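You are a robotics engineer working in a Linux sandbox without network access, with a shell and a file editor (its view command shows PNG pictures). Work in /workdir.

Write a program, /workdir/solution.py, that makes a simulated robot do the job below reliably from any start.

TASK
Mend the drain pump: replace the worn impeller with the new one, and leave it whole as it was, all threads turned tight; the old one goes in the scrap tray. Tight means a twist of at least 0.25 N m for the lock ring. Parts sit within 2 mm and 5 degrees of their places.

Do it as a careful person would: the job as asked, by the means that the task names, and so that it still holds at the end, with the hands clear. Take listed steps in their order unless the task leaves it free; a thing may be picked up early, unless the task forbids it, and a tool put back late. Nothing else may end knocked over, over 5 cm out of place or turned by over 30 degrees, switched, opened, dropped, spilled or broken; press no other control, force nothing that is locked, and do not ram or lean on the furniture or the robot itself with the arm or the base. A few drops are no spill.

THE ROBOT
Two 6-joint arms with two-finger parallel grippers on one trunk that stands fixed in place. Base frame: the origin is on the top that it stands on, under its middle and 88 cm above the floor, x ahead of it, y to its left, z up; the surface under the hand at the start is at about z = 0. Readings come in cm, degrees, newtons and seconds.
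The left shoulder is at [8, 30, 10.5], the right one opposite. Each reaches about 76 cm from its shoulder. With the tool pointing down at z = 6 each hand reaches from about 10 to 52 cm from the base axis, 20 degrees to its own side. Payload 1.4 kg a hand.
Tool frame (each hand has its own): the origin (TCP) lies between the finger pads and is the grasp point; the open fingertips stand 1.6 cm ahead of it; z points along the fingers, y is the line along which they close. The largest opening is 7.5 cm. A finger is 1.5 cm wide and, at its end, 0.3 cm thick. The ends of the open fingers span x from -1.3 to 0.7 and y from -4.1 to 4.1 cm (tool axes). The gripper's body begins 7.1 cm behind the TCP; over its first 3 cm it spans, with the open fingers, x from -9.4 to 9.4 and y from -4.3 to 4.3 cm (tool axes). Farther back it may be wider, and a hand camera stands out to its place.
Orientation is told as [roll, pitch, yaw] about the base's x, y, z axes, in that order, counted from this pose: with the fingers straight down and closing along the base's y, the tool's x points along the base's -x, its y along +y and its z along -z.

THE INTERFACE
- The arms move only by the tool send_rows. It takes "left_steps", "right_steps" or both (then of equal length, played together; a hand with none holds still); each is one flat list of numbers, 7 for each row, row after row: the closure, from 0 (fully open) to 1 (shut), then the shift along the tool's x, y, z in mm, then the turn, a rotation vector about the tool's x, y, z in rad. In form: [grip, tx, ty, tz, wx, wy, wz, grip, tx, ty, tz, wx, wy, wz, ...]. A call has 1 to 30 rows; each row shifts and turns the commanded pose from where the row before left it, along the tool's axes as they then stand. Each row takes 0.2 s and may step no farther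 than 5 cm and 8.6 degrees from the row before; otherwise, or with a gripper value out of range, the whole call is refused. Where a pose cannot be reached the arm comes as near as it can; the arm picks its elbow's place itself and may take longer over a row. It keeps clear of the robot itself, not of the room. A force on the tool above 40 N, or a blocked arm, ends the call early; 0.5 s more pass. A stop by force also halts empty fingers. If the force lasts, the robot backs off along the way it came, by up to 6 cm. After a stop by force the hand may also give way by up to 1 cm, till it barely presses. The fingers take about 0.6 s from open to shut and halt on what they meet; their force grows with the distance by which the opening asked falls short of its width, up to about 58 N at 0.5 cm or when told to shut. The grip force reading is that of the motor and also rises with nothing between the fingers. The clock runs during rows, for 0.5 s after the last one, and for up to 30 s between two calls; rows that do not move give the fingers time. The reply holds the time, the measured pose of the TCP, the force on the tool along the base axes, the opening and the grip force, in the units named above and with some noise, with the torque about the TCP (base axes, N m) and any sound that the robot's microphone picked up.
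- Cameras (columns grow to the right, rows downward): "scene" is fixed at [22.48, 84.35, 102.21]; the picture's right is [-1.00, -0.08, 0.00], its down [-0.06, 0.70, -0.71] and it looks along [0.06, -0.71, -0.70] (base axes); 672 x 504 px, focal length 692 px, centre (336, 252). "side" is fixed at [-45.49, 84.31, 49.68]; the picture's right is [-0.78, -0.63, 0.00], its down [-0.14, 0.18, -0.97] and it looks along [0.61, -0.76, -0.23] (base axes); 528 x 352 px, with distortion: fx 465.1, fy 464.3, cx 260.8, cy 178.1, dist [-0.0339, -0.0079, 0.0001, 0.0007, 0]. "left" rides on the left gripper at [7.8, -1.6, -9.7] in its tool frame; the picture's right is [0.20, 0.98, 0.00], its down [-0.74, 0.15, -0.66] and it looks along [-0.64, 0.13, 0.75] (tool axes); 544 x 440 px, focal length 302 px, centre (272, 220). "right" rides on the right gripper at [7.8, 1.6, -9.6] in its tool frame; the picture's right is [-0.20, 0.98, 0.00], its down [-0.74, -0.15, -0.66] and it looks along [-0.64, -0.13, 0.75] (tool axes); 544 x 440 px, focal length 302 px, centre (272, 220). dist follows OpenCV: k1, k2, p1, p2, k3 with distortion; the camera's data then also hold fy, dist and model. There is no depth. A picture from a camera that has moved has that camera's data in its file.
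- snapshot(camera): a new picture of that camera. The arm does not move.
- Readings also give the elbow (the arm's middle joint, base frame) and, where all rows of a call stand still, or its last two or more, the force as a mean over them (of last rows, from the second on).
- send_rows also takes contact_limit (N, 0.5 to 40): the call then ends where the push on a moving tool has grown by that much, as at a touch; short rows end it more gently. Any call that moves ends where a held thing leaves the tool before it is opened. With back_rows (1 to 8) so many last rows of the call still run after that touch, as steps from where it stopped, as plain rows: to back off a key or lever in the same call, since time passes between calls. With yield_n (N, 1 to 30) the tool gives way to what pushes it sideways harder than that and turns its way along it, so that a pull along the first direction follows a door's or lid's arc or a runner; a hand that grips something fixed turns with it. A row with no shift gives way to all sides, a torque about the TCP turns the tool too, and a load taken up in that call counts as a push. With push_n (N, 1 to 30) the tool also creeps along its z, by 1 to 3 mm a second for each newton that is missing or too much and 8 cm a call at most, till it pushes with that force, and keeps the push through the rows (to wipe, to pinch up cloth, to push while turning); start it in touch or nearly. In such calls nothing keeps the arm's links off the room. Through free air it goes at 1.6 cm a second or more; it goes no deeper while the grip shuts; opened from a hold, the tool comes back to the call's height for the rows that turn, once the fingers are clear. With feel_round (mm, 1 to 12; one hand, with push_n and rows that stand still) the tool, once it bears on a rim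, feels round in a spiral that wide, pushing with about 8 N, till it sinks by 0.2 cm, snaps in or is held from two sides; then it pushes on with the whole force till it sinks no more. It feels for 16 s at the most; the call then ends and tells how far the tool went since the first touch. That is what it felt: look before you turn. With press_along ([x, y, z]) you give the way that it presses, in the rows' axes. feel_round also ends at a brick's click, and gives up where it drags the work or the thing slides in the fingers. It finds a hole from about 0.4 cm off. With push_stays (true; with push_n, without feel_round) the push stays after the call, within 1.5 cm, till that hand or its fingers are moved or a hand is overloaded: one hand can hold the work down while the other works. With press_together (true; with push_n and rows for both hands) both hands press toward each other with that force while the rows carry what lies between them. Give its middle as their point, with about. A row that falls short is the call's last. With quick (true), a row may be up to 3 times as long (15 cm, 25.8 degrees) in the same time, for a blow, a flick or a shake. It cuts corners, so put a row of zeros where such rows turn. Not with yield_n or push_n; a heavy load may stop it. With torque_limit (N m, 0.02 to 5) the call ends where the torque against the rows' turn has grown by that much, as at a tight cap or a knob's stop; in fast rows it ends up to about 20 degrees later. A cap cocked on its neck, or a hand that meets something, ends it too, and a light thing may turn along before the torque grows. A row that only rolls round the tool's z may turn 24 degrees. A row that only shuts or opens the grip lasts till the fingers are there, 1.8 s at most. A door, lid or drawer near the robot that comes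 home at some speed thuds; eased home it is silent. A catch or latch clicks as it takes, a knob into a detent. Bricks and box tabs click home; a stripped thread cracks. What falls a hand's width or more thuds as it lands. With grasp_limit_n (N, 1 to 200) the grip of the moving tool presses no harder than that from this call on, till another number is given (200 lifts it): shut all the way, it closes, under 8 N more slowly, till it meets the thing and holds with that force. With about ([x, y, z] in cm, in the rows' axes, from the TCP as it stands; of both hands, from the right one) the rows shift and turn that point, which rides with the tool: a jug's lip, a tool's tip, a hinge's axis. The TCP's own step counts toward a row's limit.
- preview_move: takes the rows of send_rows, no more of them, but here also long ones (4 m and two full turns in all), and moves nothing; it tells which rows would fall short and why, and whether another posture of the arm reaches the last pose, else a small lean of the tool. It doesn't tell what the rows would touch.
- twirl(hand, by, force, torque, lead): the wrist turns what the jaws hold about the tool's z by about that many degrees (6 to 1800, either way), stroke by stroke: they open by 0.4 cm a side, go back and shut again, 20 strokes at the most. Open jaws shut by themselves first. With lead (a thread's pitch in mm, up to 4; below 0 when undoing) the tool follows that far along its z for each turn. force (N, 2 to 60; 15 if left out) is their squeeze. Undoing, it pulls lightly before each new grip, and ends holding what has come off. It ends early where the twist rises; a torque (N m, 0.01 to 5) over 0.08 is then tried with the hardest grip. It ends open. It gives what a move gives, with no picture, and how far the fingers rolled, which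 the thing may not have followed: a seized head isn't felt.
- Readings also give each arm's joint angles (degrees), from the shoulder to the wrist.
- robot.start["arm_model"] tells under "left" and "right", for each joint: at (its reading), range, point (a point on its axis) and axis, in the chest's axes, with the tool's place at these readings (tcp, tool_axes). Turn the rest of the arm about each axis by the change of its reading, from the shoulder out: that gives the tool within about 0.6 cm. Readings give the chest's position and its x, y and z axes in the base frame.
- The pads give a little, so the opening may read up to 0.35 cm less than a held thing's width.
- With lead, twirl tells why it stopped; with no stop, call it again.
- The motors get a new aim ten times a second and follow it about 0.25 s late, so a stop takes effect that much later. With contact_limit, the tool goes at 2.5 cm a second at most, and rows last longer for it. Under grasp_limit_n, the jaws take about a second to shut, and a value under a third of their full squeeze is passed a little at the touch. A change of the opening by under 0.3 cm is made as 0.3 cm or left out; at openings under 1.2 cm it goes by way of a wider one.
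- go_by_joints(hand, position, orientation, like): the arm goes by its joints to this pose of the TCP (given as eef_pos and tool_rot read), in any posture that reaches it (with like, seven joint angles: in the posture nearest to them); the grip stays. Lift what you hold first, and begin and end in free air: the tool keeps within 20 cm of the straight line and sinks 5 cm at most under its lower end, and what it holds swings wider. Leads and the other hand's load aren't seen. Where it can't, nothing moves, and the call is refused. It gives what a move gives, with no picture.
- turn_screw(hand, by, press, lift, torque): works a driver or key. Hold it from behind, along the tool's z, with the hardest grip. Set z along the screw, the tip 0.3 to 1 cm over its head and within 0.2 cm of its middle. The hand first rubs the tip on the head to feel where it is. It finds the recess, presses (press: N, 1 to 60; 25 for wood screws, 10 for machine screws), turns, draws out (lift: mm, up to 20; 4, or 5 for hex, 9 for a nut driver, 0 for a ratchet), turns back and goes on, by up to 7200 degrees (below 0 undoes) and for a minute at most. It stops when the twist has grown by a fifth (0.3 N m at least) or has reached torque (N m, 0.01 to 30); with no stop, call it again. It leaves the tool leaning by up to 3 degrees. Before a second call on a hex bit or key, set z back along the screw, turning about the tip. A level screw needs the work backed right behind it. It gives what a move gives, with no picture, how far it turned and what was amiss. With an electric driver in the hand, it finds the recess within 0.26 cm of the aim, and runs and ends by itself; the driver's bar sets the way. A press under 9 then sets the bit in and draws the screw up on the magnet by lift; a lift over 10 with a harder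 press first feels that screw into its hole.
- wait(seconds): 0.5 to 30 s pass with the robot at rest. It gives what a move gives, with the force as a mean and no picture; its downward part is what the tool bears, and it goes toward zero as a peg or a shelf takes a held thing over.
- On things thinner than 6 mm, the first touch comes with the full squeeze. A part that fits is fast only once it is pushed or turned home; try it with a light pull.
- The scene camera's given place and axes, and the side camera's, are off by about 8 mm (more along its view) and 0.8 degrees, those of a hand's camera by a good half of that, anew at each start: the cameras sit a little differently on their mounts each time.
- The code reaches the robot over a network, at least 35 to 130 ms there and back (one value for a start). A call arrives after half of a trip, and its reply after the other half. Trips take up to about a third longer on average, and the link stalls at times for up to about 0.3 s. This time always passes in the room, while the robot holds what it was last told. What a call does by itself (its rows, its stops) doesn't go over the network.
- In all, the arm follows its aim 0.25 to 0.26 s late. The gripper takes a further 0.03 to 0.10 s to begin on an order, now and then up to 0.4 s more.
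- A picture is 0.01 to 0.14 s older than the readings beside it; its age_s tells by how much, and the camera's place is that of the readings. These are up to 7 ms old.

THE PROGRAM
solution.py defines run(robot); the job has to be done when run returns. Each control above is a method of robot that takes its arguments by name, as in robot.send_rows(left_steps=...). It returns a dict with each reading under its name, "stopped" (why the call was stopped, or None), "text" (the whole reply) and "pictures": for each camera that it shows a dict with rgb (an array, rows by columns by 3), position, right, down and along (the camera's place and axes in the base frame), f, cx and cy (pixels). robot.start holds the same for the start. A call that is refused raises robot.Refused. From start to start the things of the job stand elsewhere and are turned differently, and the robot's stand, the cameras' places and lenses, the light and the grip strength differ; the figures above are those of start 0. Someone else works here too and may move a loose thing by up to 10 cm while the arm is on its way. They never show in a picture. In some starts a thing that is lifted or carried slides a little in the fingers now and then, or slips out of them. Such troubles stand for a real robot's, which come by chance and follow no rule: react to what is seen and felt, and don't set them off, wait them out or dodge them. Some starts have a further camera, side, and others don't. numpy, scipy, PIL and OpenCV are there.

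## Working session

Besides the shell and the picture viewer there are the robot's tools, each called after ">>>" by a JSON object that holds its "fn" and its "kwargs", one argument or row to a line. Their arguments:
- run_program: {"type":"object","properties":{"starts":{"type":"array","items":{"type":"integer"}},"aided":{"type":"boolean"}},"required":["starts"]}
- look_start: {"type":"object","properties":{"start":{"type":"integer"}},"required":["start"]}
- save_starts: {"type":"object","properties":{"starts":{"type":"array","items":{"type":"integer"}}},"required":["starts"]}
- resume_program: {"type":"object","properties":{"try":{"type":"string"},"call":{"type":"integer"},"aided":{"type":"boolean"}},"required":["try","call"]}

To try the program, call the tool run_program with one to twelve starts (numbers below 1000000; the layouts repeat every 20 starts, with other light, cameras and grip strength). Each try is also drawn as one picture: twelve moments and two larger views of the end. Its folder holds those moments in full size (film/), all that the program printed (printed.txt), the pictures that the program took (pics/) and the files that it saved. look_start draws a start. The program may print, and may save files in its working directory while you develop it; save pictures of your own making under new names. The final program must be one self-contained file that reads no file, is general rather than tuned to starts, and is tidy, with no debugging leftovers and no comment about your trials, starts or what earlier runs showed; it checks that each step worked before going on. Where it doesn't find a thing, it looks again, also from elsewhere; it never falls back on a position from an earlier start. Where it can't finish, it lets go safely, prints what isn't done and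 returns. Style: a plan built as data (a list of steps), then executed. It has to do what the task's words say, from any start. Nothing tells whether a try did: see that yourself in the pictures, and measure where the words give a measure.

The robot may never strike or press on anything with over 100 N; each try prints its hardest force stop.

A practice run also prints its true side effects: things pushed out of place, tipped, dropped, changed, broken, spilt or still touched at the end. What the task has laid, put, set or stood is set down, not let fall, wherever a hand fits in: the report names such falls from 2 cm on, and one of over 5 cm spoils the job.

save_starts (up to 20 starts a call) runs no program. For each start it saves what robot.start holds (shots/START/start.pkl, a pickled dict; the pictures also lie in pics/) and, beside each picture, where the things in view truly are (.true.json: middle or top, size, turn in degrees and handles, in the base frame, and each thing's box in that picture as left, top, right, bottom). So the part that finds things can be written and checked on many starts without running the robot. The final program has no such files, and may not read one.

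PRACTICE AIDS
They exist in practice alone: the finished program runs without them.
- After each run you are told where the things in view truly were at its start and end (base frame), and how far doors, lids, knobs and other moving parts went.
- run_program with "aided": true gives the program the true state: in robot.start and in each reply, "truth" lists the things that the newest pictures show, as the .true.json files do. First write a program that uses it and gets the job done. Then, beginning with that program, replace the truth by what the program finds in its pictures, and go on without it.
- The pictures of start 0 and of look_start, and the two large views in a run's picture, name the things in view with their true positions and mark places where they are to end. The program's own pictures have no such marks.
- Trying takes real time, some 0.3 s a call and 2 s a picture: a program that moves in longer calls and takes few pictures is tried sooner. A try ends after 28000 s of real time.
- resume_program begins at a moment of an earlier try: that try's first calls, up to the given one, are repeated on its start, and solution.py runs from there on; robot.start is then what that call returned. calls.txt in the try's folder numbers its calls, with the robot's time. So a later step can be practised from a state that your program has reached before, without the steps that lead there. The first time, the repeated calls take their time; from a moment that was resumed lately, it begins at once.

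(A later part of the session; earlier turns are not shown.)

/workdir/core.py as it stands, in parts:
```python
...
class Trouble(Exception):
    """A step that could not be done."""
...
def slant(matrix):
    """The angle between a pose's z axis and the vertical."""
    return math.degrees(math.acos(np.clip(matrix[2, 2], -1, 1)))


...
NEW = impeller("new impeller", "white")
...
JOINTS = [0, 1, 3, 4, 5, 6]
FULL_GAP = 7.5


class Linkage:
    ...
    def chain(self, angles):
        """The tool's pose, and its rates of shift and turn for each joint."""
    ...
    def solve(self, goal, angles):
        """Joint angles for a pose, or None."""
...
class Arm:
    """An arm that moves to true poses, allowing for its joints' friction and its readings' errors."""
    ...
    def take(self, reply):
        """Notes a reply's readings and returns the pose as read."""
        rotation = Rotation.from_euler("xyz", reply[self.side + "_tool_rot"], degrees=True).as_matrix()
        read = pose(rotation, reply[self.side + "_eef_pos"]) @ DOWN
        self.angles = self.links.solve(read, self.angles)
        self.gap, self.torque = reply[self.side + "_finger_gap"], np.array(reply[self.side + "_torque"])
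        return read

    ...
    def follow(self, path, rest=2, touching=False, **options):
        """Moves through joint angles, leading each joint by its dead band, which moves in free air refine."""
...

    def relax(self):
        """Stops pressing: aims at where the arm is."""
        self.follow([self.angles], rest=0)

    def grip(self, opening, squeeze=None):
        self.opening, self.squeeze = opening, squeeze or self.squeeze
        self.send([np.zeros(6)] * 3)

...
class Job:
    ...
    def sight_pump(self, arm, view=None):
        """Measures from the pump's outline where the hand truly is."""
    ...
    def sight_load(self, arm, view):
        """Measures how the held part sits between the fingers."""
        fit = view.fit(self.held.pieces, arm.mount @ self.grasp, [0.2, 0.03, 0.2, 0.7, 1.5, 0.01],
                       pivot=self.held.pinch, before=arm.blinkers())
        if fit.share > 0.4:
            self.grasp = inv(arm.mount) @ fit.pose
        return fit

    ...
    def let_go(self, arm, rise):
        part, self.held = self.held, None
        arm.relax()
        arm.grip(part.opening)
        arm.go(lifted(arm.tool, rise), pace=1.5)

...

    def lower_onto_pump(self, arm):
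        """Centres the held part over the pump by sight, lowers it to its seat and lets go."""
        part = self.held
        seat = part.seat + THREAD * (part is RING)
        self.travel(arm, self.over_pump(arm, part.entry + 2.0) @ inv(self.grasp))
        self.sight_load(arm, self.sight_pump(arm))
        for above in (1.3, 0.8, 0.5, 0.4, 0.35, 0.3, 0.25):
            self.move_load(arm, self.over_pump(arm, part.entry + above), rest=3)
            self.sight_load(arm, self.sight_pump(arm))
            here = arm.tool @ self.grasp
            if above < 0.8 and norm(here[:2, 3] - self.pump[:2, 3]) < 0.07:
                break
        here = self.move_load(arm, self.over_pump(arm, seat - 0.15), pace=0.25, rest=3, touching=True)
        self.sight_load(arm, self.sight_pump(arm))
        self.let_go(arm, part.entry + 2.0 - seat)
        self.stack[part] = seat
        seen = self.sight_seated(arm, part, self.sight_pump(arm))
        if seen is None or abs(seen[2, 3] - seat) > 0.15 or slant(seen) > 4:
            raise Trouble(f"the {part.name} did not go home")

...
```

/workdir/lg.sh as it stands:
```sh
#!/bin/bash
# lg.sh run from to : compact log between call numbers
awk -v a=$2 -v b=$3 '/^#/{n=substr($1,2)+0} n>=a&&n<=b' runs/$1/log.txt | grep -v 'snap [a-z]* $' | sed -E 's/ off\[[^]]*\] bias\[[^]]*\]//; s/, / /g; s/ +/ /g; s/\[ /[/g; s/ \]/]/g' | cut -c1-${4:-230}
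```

```bash
cd /workdir && ./lg.sh 021_start3 0 300 190 | grep -v -E 'File|\^' | head -90
```

```text
== 7 put the worn impeller in the scrap tray 0s [0. -0.15 0. -0.15 0. 0. 0.3 1.05 0.95 0.85 0.6 0.7]
#118 t212 r survey/travel/go n16 p[28.23 -26.45 20.08] F[1.6 0.9 2.0] T[-0.04 -0.06 -0.06] g7.51/0.1 T[41.7 -15.4 2.2]y-111t0 C[22.8 -16.0 2.7]y-92t0 N[30.3 11.4 2.7]y-39t0 R[28.5 -22.0 1.9]
 find_tray [38.51 -25.96 0.28] ax[0.4 -0.]
#120 t216 r lift_off/travel/go n14 p[31.93 -5.7 16.31] F[-1.7 -1.3 -1.7] T[-0.03 -0.04 -0.04] g2.7/0.2 
#121 snap right W[32.0 -5.0 10.3]y-90t0
 sight_pump sup194 sh0.92 tcp[0.09 -0.23 16.41]
#122 t218 r lift_off/close_on/go n5 p[31.83 -5.46 13.46] F[3.9 3.3 1.8] T[-0.05 0.03 -0.02] g2.3/0.2 
 sight_pump sup206 sh0.93 tcp[-0.01 -0.04 13.47]
#124 t219 r lift_off/close_on/go n3 p[31.78 -5.55 12.42] F[2.9 2.7 2.3] T[-0.05 0.01 -0.03] g2.3/0.1 
 sight_pump sup213 sh0.91 tcp[-0.08 -0.11 12.43]
#126 t221 r lift_off/close_on/go n3 p[31.81 -5.52 11.88] F[3.4 3.7 1.1] T[-0.02 0.01 0.0] g2.3/0.1 
 sight_pump sup224 sh0.93 tcp[-0.08 -0.1 11.9]
#128 t222 r lift_off/close_on/go n3 p[31.71 -5.61 11.93] F[-0.1 0.0 -2.0] T[0.01 -0.01 0.03] g2.3/0.0 
 sight_pump sup218 sh0.92 tcp[-0.18 -0.19 11.91]
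#130 t223 r lift_off/close_on/go n3 p[31.88 -5.47 12.12] F[-0.7 -0.4 -2.2] T[-0.08 0.05 -0.01] g2.3/0.1 
#131 t225 r grip n3 p[31.91 -5.46 12.14] F[0.0 -1.2 -0.3] T[-0.02 -0.01 -0.01] g1.19/21.1 
 sight_load sup6 sh0.10 grasp[0.63 0.03 3.57] pitch-10.2 at[0. -0. 8.5] ax[0. 0.]
#133 t228 r lift_off/move_load/go n9 p[32.03 -5.42 14.87] F[0.0 -0.2 -2.2] T[0.04 -0.02 0.03] g1.19/21.1 W[32.1 -4.9 12.9]y-91t2 heard: pop
#134 t232 r set_down/travel/go n18 p[39.23 -25.64 5.97] F[-0.2 -0.2 1.0] T[-0.02 0.01 0.0] g1.19/21.3 W[39.3 -25.5 4.3]y-127t1 
 sight_load sup52 sh0.79 grasp[0.71 0.01 3.55] pitch-9.9 at[6.85 -20.6 2.34] ax[-0.9 0.2]
#136 t234 r set_down/move_load/go n5 p[39.2 -25.4 4.79] F[0.0 0.4 4.3] T[-0.08 0.05 -0.02] g1.19/21.4 W[39.2 -25.5 3.1]y-127t0 
#137 t235 r set_down/move_load/go n5 p[39.23 -25.58 4.75] F[-0.4 0.5 7.6] T[-0.13 0.03 -0.02] g1.19/20.7 W[39.3 -25.5 3.1]y-127t0 
#138 t236 r set_down/let_go/relax n1 p[39.24 -25.55 4.79] F[0.7 0.0 2.5] T[-0.03 -0.02 0.01] g1.19/21.0 
#139 t238 r grip n3 p[39.24 -25.57 4.8] F[0.9 -0.6 0.2] T[0.0 0.03 -0.01] g2.29/0.0 
#140 t239 r set_down/let_go/go n5 p[39.19 -25.57 8.22] F[0.1 -0.4 -2.3] T[-0.01 -0.02 -0.01] g2.29/0.0 
 sight_loose worn impeller [38.82 -26.03 0.94] ax[0.2 0.5] sup57 sh0.73
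== 8 fit the new impeller 52s [0.06 -0.34 -0.21 -0.03 0.11 0.08 0.37 0.92 1.06 1.01 0.57 0.68]
#142 t242 l survey/travel/go n10 p[22.69 15.91 18.84] F[-2.1 1.3 -2.4] T[0.01 -0.01 -0.03] g7.51/0.0 
 sight_loose new impeller [29.56 12.95 0.71] ax[-0. 0.5] sup39 sh0.90
#144 t244 l survey/travel/go n9 p[18.61 12.62 22.42] F[1.5 0.6 1.4] T[0.04 0.05 -0.06] g7.51/0.0 
 sight_pump sup88 sh0.75 tcp[-13.92 17.17 23.29]
#146 t247 l survey/travel/go n10 p[23.38 16.85 18.39] F[-1.4 1.1 -2.5] T[-0.03 -0.03 -0.03] g7.51/0.0 
 sight_loose new impeller [30.05 11.36 0.86] ax[0.1 0.2] sup35 sh0.85
#148 t250 l pick_up/travel/go n10 p[30.28 12.31 8.62] F[-1.1 -0.8 0.4] T[0.07 0.0 0.05] g4.19/0.0 
 sight_loose new impeller [29.9 11.45 1.29] ax[-0. -0.3] sup63 sh0.81
#150 t252 l pick_up/close_on/go n5 p[30.22 12.18 6.22] F[0.1 -1.3 1.5] T[0.04 0.0 0.02] g3.91/0.1 
 sight_loose new impeller [29.75 11.41 1.36] ax[-0.3 -0.3] sup68 sh0.77
#152 t253 l pick_up/close_on/go n4 p[30.11 12.27 4.99] F[0.9 0.2 2.0] T[0.03 0.0 0.01] g3.91/0.0 
 sight_loose new impeller [29.78 11.4 1.35] ax[-0.5 -0.1] sup69 sh0.76
#154 t254 l pick_up/close_on/go n3 p[30.12 12.29 4.32] F[0.6 0.2 1.6] T[0.06 0.05 0.01] g3.91/0.1 
 sight_loose new impeller [29.84 11.4 1.32] ax[-0.4 -0.1] sup66 sh0.71
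#156 t257 l grip n3 p[30.05 12.27 4.18] F[0.8 0.1 4.0] T[0.0 0.05 0.05] g1.21/21.7 N[30.3 11.4 2.7]y-39t1 
 sight_load sup37 sh0.60 grasp[0.66 0.03 3.53] pitch-17.6 at[-1.94 16.82 1.25] ax[0.1 0.3]
#158 t258 l pick_up/move_load/go n2 p[30.01 12.36 4.87] F[0.7 0.7 -1.7] T[-0.03 -0.02 -0.01] g1.21/21.5 N[30.2 11.5 3.3]y-39t1 
#159 t262 l lower_onto_pump/travel/go n16 p[32.15 -4.43 15.78] F[-4.5 4.6 -2.4] T[0.0 -0.06 0.05] g1.21/21.4 N[32.0 -5.8 13.9]y-55t1 
 sight_pump sup142 sh0.88 tcp[-0.23 -0.5 15.69]
 sight_load sup43 sh0.69 grasp[0.72 -0.01 3.47] pitch-18.0 at[0.01 -0.79 12.17] ax[0.4 0.1]
#161 t264 l lower_onto_pump/move_load/go n4 p[32.11 -3.75 15.02] F[2.9 -3.9 2.8] T[0.03 0.09 0.05] g1.19/21.4 N[31.7 -5.3 13.1]y-55t1 
 sight_pump sup153 sh0.85 tcp[-0.5 -0. 14.87]
 sight_load sup41 sh0.67 grasp[0.72 -0.03 3.45] pitch-18.1 at[-0.3 -0.28 11.36] ax[0.9 -0.4]
#163 t265 l lower_onto_pump/move_load/go n4 p[32.38 -3.48 14.69] F[3.3 -3.7 1.4] T[0.05 0.08 0.01] g1.19/21.1 N[32.0 -5.0 12.8]y-55t1 
#164 snap left N[32.0 -5.1 12.8]y-55t1
 sight_pump sup160 sh0.82 tcp[-0.19 0.26 14.55]
 sight_load sup41 sh0.67 grasp[0.73 -0.04 3.44] pitch-18.2 at[0.02 -0.02 11.04] ax[0.7 -0.3]
#165 t267 l lower_onto_pump/move_load/go n4 p[32.22 -3.62 14.55] F[3.8 -4.3 1.9] T[0.01 0.06 0.0] g1.19/21.7 N[32.0 -5.0 12.7]y-55t1 
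 sight_pump sup157 sh0.81 tcp[-0.17 0.26 14.41]
 sight_load sup41 sh0.66 grasp[0.73 -0.04 3.43] pitch-18.2 at[0.02 -0.01 10.92] ax[0.7 -0.4]
#167 t270 l lower_onto_pump/move_load/go n14 p[32.13 -3.67 12.21] F[3.4 -4.3 4.0] T[-0.02 0.08 -0.01] g1.19/21.3 N[32.0 -5.0 10.4]y-55t1 
 sight_pump sup166 sh0.82 tcp[-0.26 0.3 12.15]
 sight_load sup4 sh0.07 grasp[0.73 -0.04 3.43] pitch-18.2 at[-0.03 -0. 8.67] ax[0.1 0.2]
#169 t271 l lower_onto_pump/let_go/relax n1 p[32.12 -3.69 12.21] F[0.9 0.2 1.6] T[0.01 0.02 -0.02] g1.19/21.4 
#170 t272 l grip n3 p[32.14 -3.67 12.21] F[0.1 -0.1 -0.9] T[-0.01 0.0 -0.03] g2.29/0.0 N[32.0 -5.0 10.4]y-53t0 
#171 t274 l lower_onto_pump/let_go/go n5 p[32.16 -3.58 16.94] F[-3.3 3.9 -3.1] T[-0.02 -0.04 -0.04] g2.29/0.2 
 sight_pump sup154 sh0.90 tcp[-0.21 0.27 16.93]
 sight_seated [0.04 0.01 8.78] ax[-0.9 0.5]
Traceback (most recent call last):
core.Trouble: the new impeller did not go home
```

```bash
cd /workdir && python sf.py 021_start3 166 168 172 132 --cols 4 --sc 2 --crop 170,60,370,300; cat > s1.py <<'E'
import numpy as np
arm=job.left
r=px.r.start
arm.opening=0.0;arm.command=arm.take(r)
for n in(5,10,15,20,25,30):
    rep=px.send_rows(left_steps=[1,0,0,0,0,0,0]*10,push_n=n,press_along=[float(x) for x in arm.command[:3,:3].T@[0,0,-1]],grasp_limit_n=40)
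    arm.take(rep);log(n,rep['left_tool_rot'],[l for l in rep['text'].split('\n') if not l.startswith(STD)])
    px.snapshot(camera='left')
E
echo '{"script":"s1.py","ckpt":"021_start3/ck08_141.pkl","call":168}' > devcfg.json; ls runs/021_start3/ck*; sed -n 1,3p runs/021_start3/calls.txt; tail -2 runs/021_start3/calls.txt
```

```text
166 [('plate', 157, 0.81), ('white', 41, 0.66)]
168 [('plate', 166, 0.82), ('white', 4, 0.07)]
172 [('plate', 154, 0.9), ('white', 26, 0.52)]
132 [('brown', 6, 0.1)]
runs/021_start3/ck07_117.pkl
runs/021_start3/ck08_141.pkl
1 5.6 s send_rows
2 5.7 s snapshot
3 9.7 s send_rows
171 274.0 s send_rows
172 274.1 s snapshot
```

View /workdir/v/a.png

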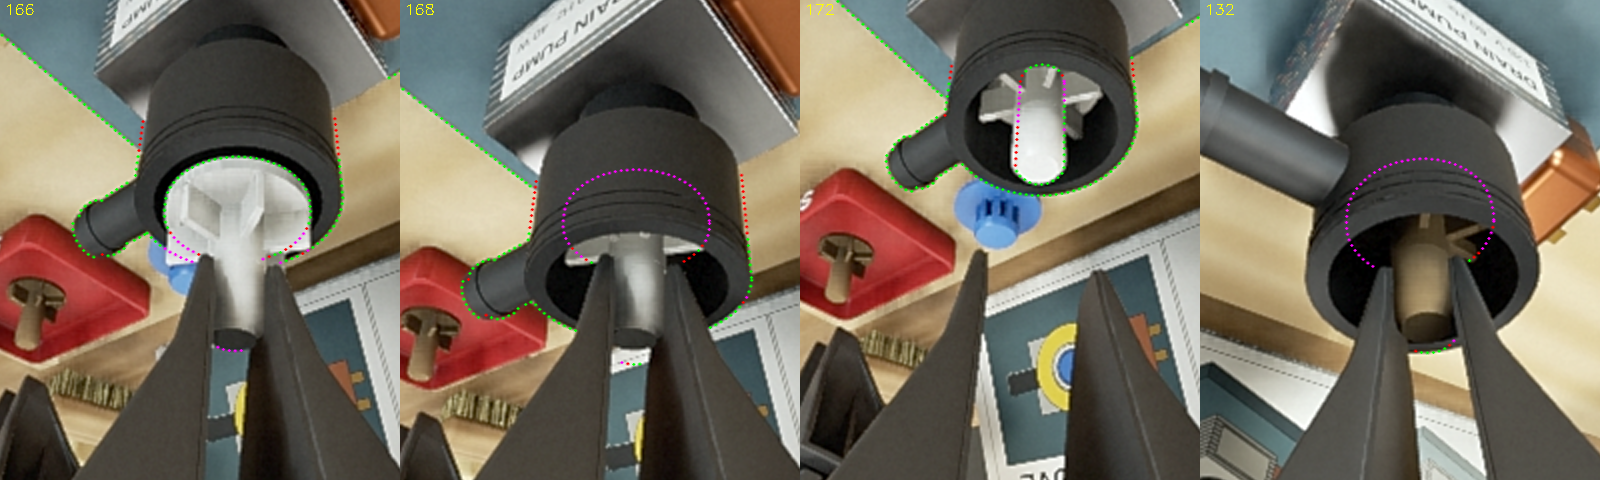

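>>> {"fn": "resume_program", "kwargs": {
  "try": "021_start3",
  "call": 167,
  "aided": true
}}

```text
start 3: the program ran to its end; ended at 286 s after 12 calls; force stops 0; side effects: dp impeller is still touched; picture: runs/022_start3/film.png
truly, at the start (base frame, cm): coin trap middle [32.0, -5.0, 11.6], turned -90.0 degrees; inlet cover middle [32.0, -5.0, 13.0], turned -90.0 degrees; new impeller middle [30.3, 11.4, 2.7], turned -39.0 degrees; lock ring middle [32.0, -5.0, 11.0], turned -90.0 degrees; scrap top [39.0, -25.0, 1.3], turned -90.0 degrees; scrap tray middle [39.0, -25.0, 2.0], turned -90.0 degrees; wringer crank middle [34.5, 47.0, 14.5], turned to 0.0 degrees (shut 0.0, open 360.0); scrubbing brush middle [55.0, -35.0, 2.0], turned -165.0 degrees; wringer top roller middle [33.0, 47.0, 19.9], turned to -0.0 degrees (shut 0.0, open 360.0); crank washer crank middle [25.0, -41.0, 21.9], turned to -0.0 degrees (shut 0.0, open 360.0); drain pump middle [32.0, -5.0, 5.9], turned -90.0 degrees; pump board middle [33.0, -5.0, 1.0], turned -90.0 degrees; soap bar middle [58.0, -49.0, 1.7], turned -110.0 degrees; pump leaflet middle [57.0, -5.0, 14.3], turned -90.0 degrees; drawer unit top drawer middle [46.2, -47.0, -14.3], slid to 0.0 (shut 0.0, open 42.0); crank washer middle [25.0, -62.2, 12.0], turned 90.0 degrees
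truly, at the end (base frame, cm): coin trap middle [41.7, -15.4, 2.2], turned -111.0 degrees; inlet cover middle [22.8, -16.0, 2.7], turned -92.0 degrees; new impeller middle [32.0, -5.0, 10.3], turned -55.0 degrees; lock ring middle [28.6, -22.0, 1.9], turned -74.0 degrees; worn impeller middle [39.3, -25.5, 3.1], turned -127.0 degrees; scrap top [39.0, -25.0, 1.3], turned -90.0 degrees; scrap tray middle [39.0, -25.0, 2.0], turned -90.0 degrees; drain pump middle [32.0, -5.0, 5.9], turned -90.0 degrees; pump board middle [33.0, -5.0, 1.0], turned -90.0 degrees; scrubbing brush middle [55.0, -35.0, 2.0], turned -165.0 degrees; pump leaflet middle [57.0, -5.0, 14.3], turned -90.0 degrees; crank washer crank middle [25.0, -41.0, 21.9], turned to -0.0 degrees (shut 0.0, open 360.0); soap bar middle [58.0, -49.0, 1.7], turned -110.0 degrees; drawer unit top drawer middle [46.2, -47.0, -14.3], slid to 0.0 (shut 0.0, open 42.0); crank washer middle [25.0, -62.2, 12.0], turned 90.0 degrees
truly, parts that move: wringer crank turns from 0 (shut) to 360 (open) degrees: 0 at the start, 0 to 0 on the way, 0 at the end; wringer top roller turns from 0 (shut) to 360 (open) degrees: -0 at the start, -0 to -0 on the way, -0 at the end; crank washer crank turns from 0 (shut) to 360 (open) degrees: -0 at the start, -0 to -0 on the way, -0 at the end; drawer unit top drawer slides from 0 (shut) to 420 (open) mm: 0 at the start, 0 to 0 on the way, 0 at the end
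done 180 50s
```

```bash
cd /workdir && ./lg.sh 022_start3 0 300 330 | grep -v -E 'File|\^' | head -90
```

```text
#169 t273 l n10 p[32.06 -3.65 12.15] F[2.4 -2.4 6.7] T[0.09 0.06 0.01] g1.17/33.0 T[41.7 -15.4 2.2]y-111t0 C[22.8 -16.0 2.7]y-92t0 N[32.0 -5.0 10.4]y-55t2 R[28.5 -22.0 1.9]y-74t0 W[39.3 -25.5 3.1]y-127t0 S[39.0 -25.0 2.0]y-90t0 P[32.0 -5.0 5.9]y-90t0 
5 [-0.6 -17.5 -48.4] []
#171 t275 l n10 p[32.01 -3.62 12.01] F[0.9 -0.5 10.0] T[0.05 0.11 0.0] g1.19/32.6 N[32.0 -5.0 10.3]y-55t3 
10 [-0.6 -18.9 -48.3] []
#173 t278 l n10 p[32.07 -3.71 11.87] F[-0.7 0.6 14.5] T[0.04 0.06 0.02] g1.19/33.7 N[32.0 -5.1 10.3]y-55t1 
15 [-0.7 -20.7 -48.3] []
#175 t281 l n10 p[32.01 -3.66 11.7] F[-1.4 3.2 19.1] T[0.07 0.18 -0.01] g1.19/33.4 N[32.0 -5.0 10.3]y-55t1 heard: snap
20 [-0.8 -21.8 -48.3] ['heard: snap']
#177 t283 l n10 p[32.06 -3.69 11.56] F[-4.2 5.6 24.8] T[0.05 0.26 -0.01] g1.21/34.4 
25 [-0.8 -23.0 -48.2] []
#179 t286 l n10 p[32.02 -3.62 10.94] F[-6.3 9.1 29.0] T[0.03 0.18 -0.01] g1.21/34.2 N[32.0 -5.0 10.2]y-55t1 R[28.6 -22.0 1.9]y-74t0 
30 [-0.8 -23.4 -48.1] []
#180 snap left N[32.0 -5.0 10.3]y-55t1
```

```bash
cd /workdir
python - <<'E'
s=open('core.py').read()
def rep(a,b):
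    global s
    assert s.count(a)==1,(s.count(a),a)
    s=s.replace(a,b)
rep("FULL_GAP = 7.5\n","GIVE = np.array([0.41, 0.41, 0.41, 3.3, 3.3, 3.3])  # degrees by which a joint yields, per N and cm of lever per degree\nFULL_GAP = 7.5\n")
rep('''    def relax(self):''','''    def bear_down(self, angles, force):
        """Pushes straight down, aiming each joint as far beyond `angles` as the force will bend it back."""
        give = -self.links.chain(angles + self.bias)[1][2] * force * GIVE
        return self.follow([angles + give], rest=3, touching=True)

    def relax(self):''')
rep('''        self.gap, self.torque = reply[self.side + "_finger_gap"], np.array(reply[self.side + "_torque"])
''','''        self.gap, self.force = reply[self.side + "_finger_gap"], np.array(reply[self.side + "_ft_force"])
        self.torque = np.array(reply[self.side + "_torque"])
''')
open('core.py','w').write(s)
E
cat > s1.py <<'E'
import numpy as np
arm=job.left
r=px.r.start
arm.opening=0.0;arm.command=arm.take(r)
rep=px.send_rows(left_steps=[1,0,0,0,0,0,0]*1,grasp_limit_n=200)
q=arm.angles.copy();arm.squeeze=200
# the true command lies below the reading: take it from a stop
rep=px.send_rows(left_steps=[1,0,0,1,0,0,0]*15,contact_limit=1.5);arm.command=arm.take(rep)
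for n in(4,8,12,16,20,24,28,32,0):
    arm.bear_down(q,n);log(n,arm.angles-q,arm.links.solve(arm.command,arm.angles)-arm.angles)
E
echo '{"script":"s1.py","ckpt":"021_start3/ck08_141.pkl","call":167}' > devcfg.json
```

```text
(no output)
```

>>> {"fn": "resume_program", "kwargs": {
  "try": "021_start3",
  "call": 167,
  "aided": true
}}

```text
start 3: the program ran to its end; ended at 286 s after 11 calls; force stops 0; side effects: dp impeller is still touched; picture: runs/023_start3/film.png
truly, at the start (base frame, cm): coin trap middle [32.0, -5.0, 11.6], turned -90.0 degrees; inlet cover middle [32.0, -5.0, 13.0], turned -90.0 degrees; new impeller middle [30.3, 11.4, 2.7], turned -39.0 degrees; lock ring middle [32.0, -5.0, 11.0], turned -90.0 degrees; scrap top [39.0, -25.0, 1.3], turned -90.0 degrees; scrap tray middle [39.0, -25.0, 2.0], turned -90.0 degrees; wringer crank middle [34.5, 47.0, 14.5], turned to 0.0 degrees (shut 0.0, open 360.0); scrubbing brush middle [55.0, -35.0, 2.0], turned -165.0 degrees; wringer top roller middle [33.0, 47.0, 19.9], turned to -0.0 degrees (shut 0.0, open 360.0); crank washer crank middle [25.0, -41.0, 21.9], turned to -0.0 degrees (shut 0.0, open 360.0); drain pump middle [32.0, -5.0, 5.9], turned -90.0 degrees; pump board middle [33.0, -5.0, 1.0], turned -90.0 degrees; soap bar middle [58.0, -49.0, 1.7], turned -110.0 degrees; pump leaflet middle [57.0, -5.0, 14.3], turned -90.0 degrees; drawer unit top drawer middle [46.2, -47.0, -14.3], slid to 0.0 (shut 0.0, open 42.0); crank washer middle [25.0, -62.2, 12.0], turned 90.0 degrees
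truly, at the end (base frame, cm): coin trap middle [41.7, -15.4, 2.2], turned -111.0 degrees; inlet cover middle [22.8, -16.0, 2.7], turned -92.0 degrees; new impeller middle [32.0, -5.0, 10.3], turned -55.0 degrees; lock ring middle [28.5, -22.0, 1.9], turned -74.0 degrees; worn impeller middle [39.3, -25.5, 3.1], turned -127.0 degrees; scrap top [39.0, -25.0, 1.3], turned -90.0 degrees; scrap tray middle [39.0, -25.0, 2.0], turned -90.0 degrees; drain pump middle [32.0, -5.0, 5.9], turned -90.0 degrees; pump board middle [33.0, -5.0, 1.0], turned -90.0 degrees; scrubbing brush middle [55.0, -35.0, 2.0], turned -165.0 degrees; pump leaflet middle [57.0, -5.0, 14.3], turned -90.0 degrees; crank washer crank middle [25.0, -41.0, 21.9], turned to -0.0 degrees (shut 0.0, open 360.0); soap bar middle [58.0, -49.0, 1.7], turned -110.0 degrees; drawer unit top drawer middle [46.2, -47.0, -14.3], slid to 0.0 (shut 0.0, open 42.0); crank washer middle [25.0, -62.2, 12.0], turned 90.0 degrees
truly, parts that move: wringer crank turns from 0 (shut) to 360 (open) degrees: 0 at the start, 0 to 0 on the way, 0 at the end; wringer top roller turns from 0 (shut) to 360 (open) degrees: -0 at the start, -0 to -0 on the way, -0 at the end; crank washer crank turns from 0 (shut) to 360 (open) degrees: -0 at the start, -0 to -0 on the way, -0 at the end; drawer unit top drawer slides from 0 (shut) to 420 (open) mm: 0 at the start, 0 to 0 on the way, 0 at the end
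done 178 52s
```

```bash
cd /workdir && ./lg.sh 023_start3 0 300 230 | grep -v -E 'File|\^' | head -90
```

```text
#168 t271 l n1 p[32.1 -3.63 12.21] F[3.8 -3.4 3.0] T[0.07 0.07 -0.02] g1.15/54.8 T[41.7 -15.4 2.2]y-111t0 C[22.8 -16.0 2.7]y-92t0 N[32.0 -5.0 10.4]y-55t1 R[28.5 -22.0 1.9]y-74t0 W[39.3 -25.5 3.1]y-127t0 S[39.0 -25.0 2.0]y-90t0 P[3
#169 t273 l n15 p[32.1 -3.64 12.2] F[1.5 -0.3 2.0] T[-0.02 0.02 -0.01] g1.15/53.9 N[32.0 -5.0 10.4]y-55t2 stopped in row 6 : the force on the tool changed by as much as was asked; the commanded pose now lies on the row's line as f
#170 t275 l bear_down n4 p[32.1 -3.66 12.15] F[-1.8 3.0 0.4] T[-0.06 0.04 -0.03] g1.15/54.1 N[32.0 -5.0 10.4]y-55t1 
4 [0.09 -0.37 0.75 -0.67 0.12 -0.01] [-0.21 2.39 -0.83 1.9 -0.22 -0.25]
#171 t276 l bear_down n4 p[32.15 -3.54 12.03] F[-1.2 1.8 8.2] T[-0.03 0.0 -0.04] g1.15/54.1 N[32.0 -5.0 10.3]y-55t1 
8 [0.01 -0.22 0.76 -0.53 0.3 0.01] [-0.24 3.44 1.76 2.41 -0.57 -0.07]
#172 t277 l bear_down n4 p[32.07 -3.59 11.97] F[-1.8 1.2 13.1] T[-0.11 -0.01 -0.04] g1.15/53.9 
12 [0.13 -0.03 0.6 -0.35 0.27 -0.06] [-0.16 4.43 2.7 2.85 -0.77 -0.19]
#173 t279 l bear_down n4 p[32.12 -3.47 11.88] F[-1.6 1.0 17.0] T[-0.04 -0.04 -0.05] g1.15/53.9 heard: snap
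16 [0.02 0.01 0.73 -0.31 0.38 0.02] [-0.31 5.54 3.38 3.38 -0.88 0.09]
#174 t280 l bear_down n4 p[32.08 -3.46 11.84] F[-0.6 1.1 20.6] T[-0.01 -0.02 -0.01] g1.15/54.1 
20 [0.05 0.02 0.79 -0.28 0.33 -0.14] [-0.08 6.67 4.16 3.91 -0.79 -0.24]
#175 t282 l bear_down n4 p[31.98 -3.4 11.53] F[-2.0 3.0 24.3] T[-0.17 -0.07 -0.06] g1.15/54.4 N[32.0 -5.0 10.2]y-55t1 
24 [0.16 0.46 0.77 0.01 0.52 -0.01] [-0.28 7.46 4.87 4.29 -0.97 0.48]
#176 t283 l bear_down n4 p[32.0 -3.3 11.18] F[-0.8 -0.4 26.5] T[-0.15 -0.06 -0.02] g1.15/54.0 
28 [0.09 0.77 1.05 -0.08 0.59 0.02] [-0.38 8.3 5.39 4.94 -1.02 -0.3]
#177 t284 l bear_down n4 p[31.95 -3.25 11.13] F[-1.6 1.2 29.9] T[-0.18 -0.11 0.0] g1.15/53.9 
32 [0.13 0.8 1.1 0.04 0.67 -0.03] [-0.33 9.41 6.15 5.39 -1.07 -0.49]
#178 t286 l bear_down n7 p[32.22 -3.6 12.12] F[-1.5 3.0 -7.4] T[0.03 0.18 0.05] g1.15/54.5 N[32.0 -5.0 10.3]y-55t1 
0 [-0.2 -0.1 0.39 -0.4 -0.14 0.19] [-0.1 -1.1 -1.34 -0.05 -0.47 -0.01]
```

```bash
cd /workdir
python - <<'E'
s=open('core.py').read()
def rep(a,b):
    global s
    assert s.count(a)==1,(s.count(a),a)
    s=s.replace(a,b)
rep('''        self.torque = np.array(reply[self.side + "_torque"])
''','''        self.torque, self.text = np.array(reply[self.side + "_torque"]), reply.get("text", "")
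''')
rep('''        self.sight_load(arm, self.sight_pump(arm))
        self.let_go(arm, part.entry + 2.0 - seat)
''','''        self.sight_load(arm, self.sight_pump(arm))
        if part is NEW:
            self.press_home(arm)
        self.let_go(arm, part.entry + 2.0 - seat)
''')
rep('''        if seen is None or abs(seen[2, 3] - seat) > 0.15 or slant(seen) > 4:''','''        if seen is None or abs(seen[2, 3] - seat) > 0.3 or slant(seen) > 4:''')
rep('''    def lower_onto_pump(''','''    def press_home(self, arm):
        """Pushes the held impeller down its shaft, harder and harder, till it snaps on."""
        arm.grip(0.0, squeeze=200)
        angles = arm.angles
        for force in (7, 12, 16, 20, 24, 28, 32):
            arm.bear_down(angles, force)
            if "snap" in arm.text:
                break
        snapped = "snap" in arm.text
        arm.bear_down(angles, 2)
        if not snapped:
            raise Trouble("the new impeller does not snap onto its shaft")

    def lower_onto_pump(''')
open('core.py','w').write(s)
E
echo '{"ckpt":"021_start3/ck08_141.pkl","call":141}' > devcfg.json
```

```text
(no output)
```

>>> {"fn": "resume_program", "kwargs": {
  "try": "021_start3",
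  "call": 141,
  "aided": true
}}

```text
start 3: the program ran to its end; ended at 496 s after 172 calls; force stops 0; side effects: none; picture: runs/024_start3/film.png
truly, at the start (base frame, cm): coin trap middle [32.0, -5.0, 11.6], turned -90.0 degrees; inlet cover middle [32.0, -5.0, 13.0], turned -90.0 degrees; new impeller middle [30.3, 11.4, 2.7], turned -39.0 degrees; lock ring middle [32.0, -5.0, 11.0], turned -90.0 degrees; scrap top [39.0, -25.0, 1.3], turned -90.0 degrees; scrap tray middle [39.0, -25.0, 2.0], turned -90.0 degrees; wringer crank middle [34.5, 47.0, 14.5], turned to 0.0 degrees (shut 0.0, open 360.0); scrubbing brush middle [55.0, -35.0, 2.0], turned -165.0 degrees; wringer top roller middle [33.0, 47.0, 19.9], turned to -0.0 degrees (shut 0.0, open 360.0); crank washer crank middle [25.0, -41.0, 21.9], turned to -0.0 degrees (shut 0.0, open 360.0); drain pump middle [32.0, -5.0, 5.9], turned -90.0 degrees; pump board middle [33.0, -5.0, 1.0], turned -90.0 degrees; soap bar middle [58.0, -49.0, 1.7], turned -110.0 degrees; pump leaflet middle [57.0, -5.0, 14.3], turned -90.0 degrees; drawer unit top drawer middle [46.2, -47.0, -14.3], slid to 0.0 (shut 0.0, open 42.0); crank washer middle [25.0, -62.2, 12.0], turned 90.0 degrees
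truly, at the end (base frame, cm): coin trap middle [32.0, -4.9, 11.6], turned -87.0 degrees; inlet cover middle [32.0, -4.9, 13.0], turned -58.0 degrees; new impeller middle [32.0, -5.0, 10.3], turned -54.0 degrees; lock ring middle [32.0, -5.0, 11.0], turned -65.0 degrees; worn impeller middle [39.3, -25.5, 3.1], turned -127.0 degrees; scrap top [39.0, -25.0, 1.3], turned -90.0 degrees; crank washer crank middle [25.0, -41.0, 21.9], turned to -0.0 degrees (shut 0.0, open 360.0); wringer top roller middle [33.0, 47.0, 19.9], turned to -0.0 degrees (shut 0.0, open 360.0); scrap tray middle [39.0, -25.0, 2.0], turned -90.0 degrees; wringer crank middle [34.5, 47.0, 14.5], turned to 0.0 degrees (shut 0.0, open 360.0); drain pump middle [32.0, -5.0, 5.9], turned -90.0 degrees; pump board middle [33.0, -5.0, 1.0], turned -90.0 degrees; pump leaflet middle [57.0, -5.0, 14.3], turned -90.0 degrees; scrubbing brush middle [55.0, -35.0, 2.0], turned -165.0 degrees; crank washer middle [25.0, -62.2, 12.0], turned 90.0 degrees
truly, parts that move: wringer crank turns from 0 (shut) to 360 (open) degrees: 0 at the start, 0 to 0 on the way, 0 at the end; wringer top roller turns from 0 (shut) to 360 (open) degrees: -0 at the start, -0 to -0 on the way, -0 at the end; crank washer crank turns from 0 (shut) to 360 (open) degrees: -0 at the start, -0 to -0 on the way, -0 at the end; drawer unit top drawer slides from 0 (shut) to 420 (open) mm: 0 at the start, 0 to 0 on the way, 0 at the end
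done 313 506s
```

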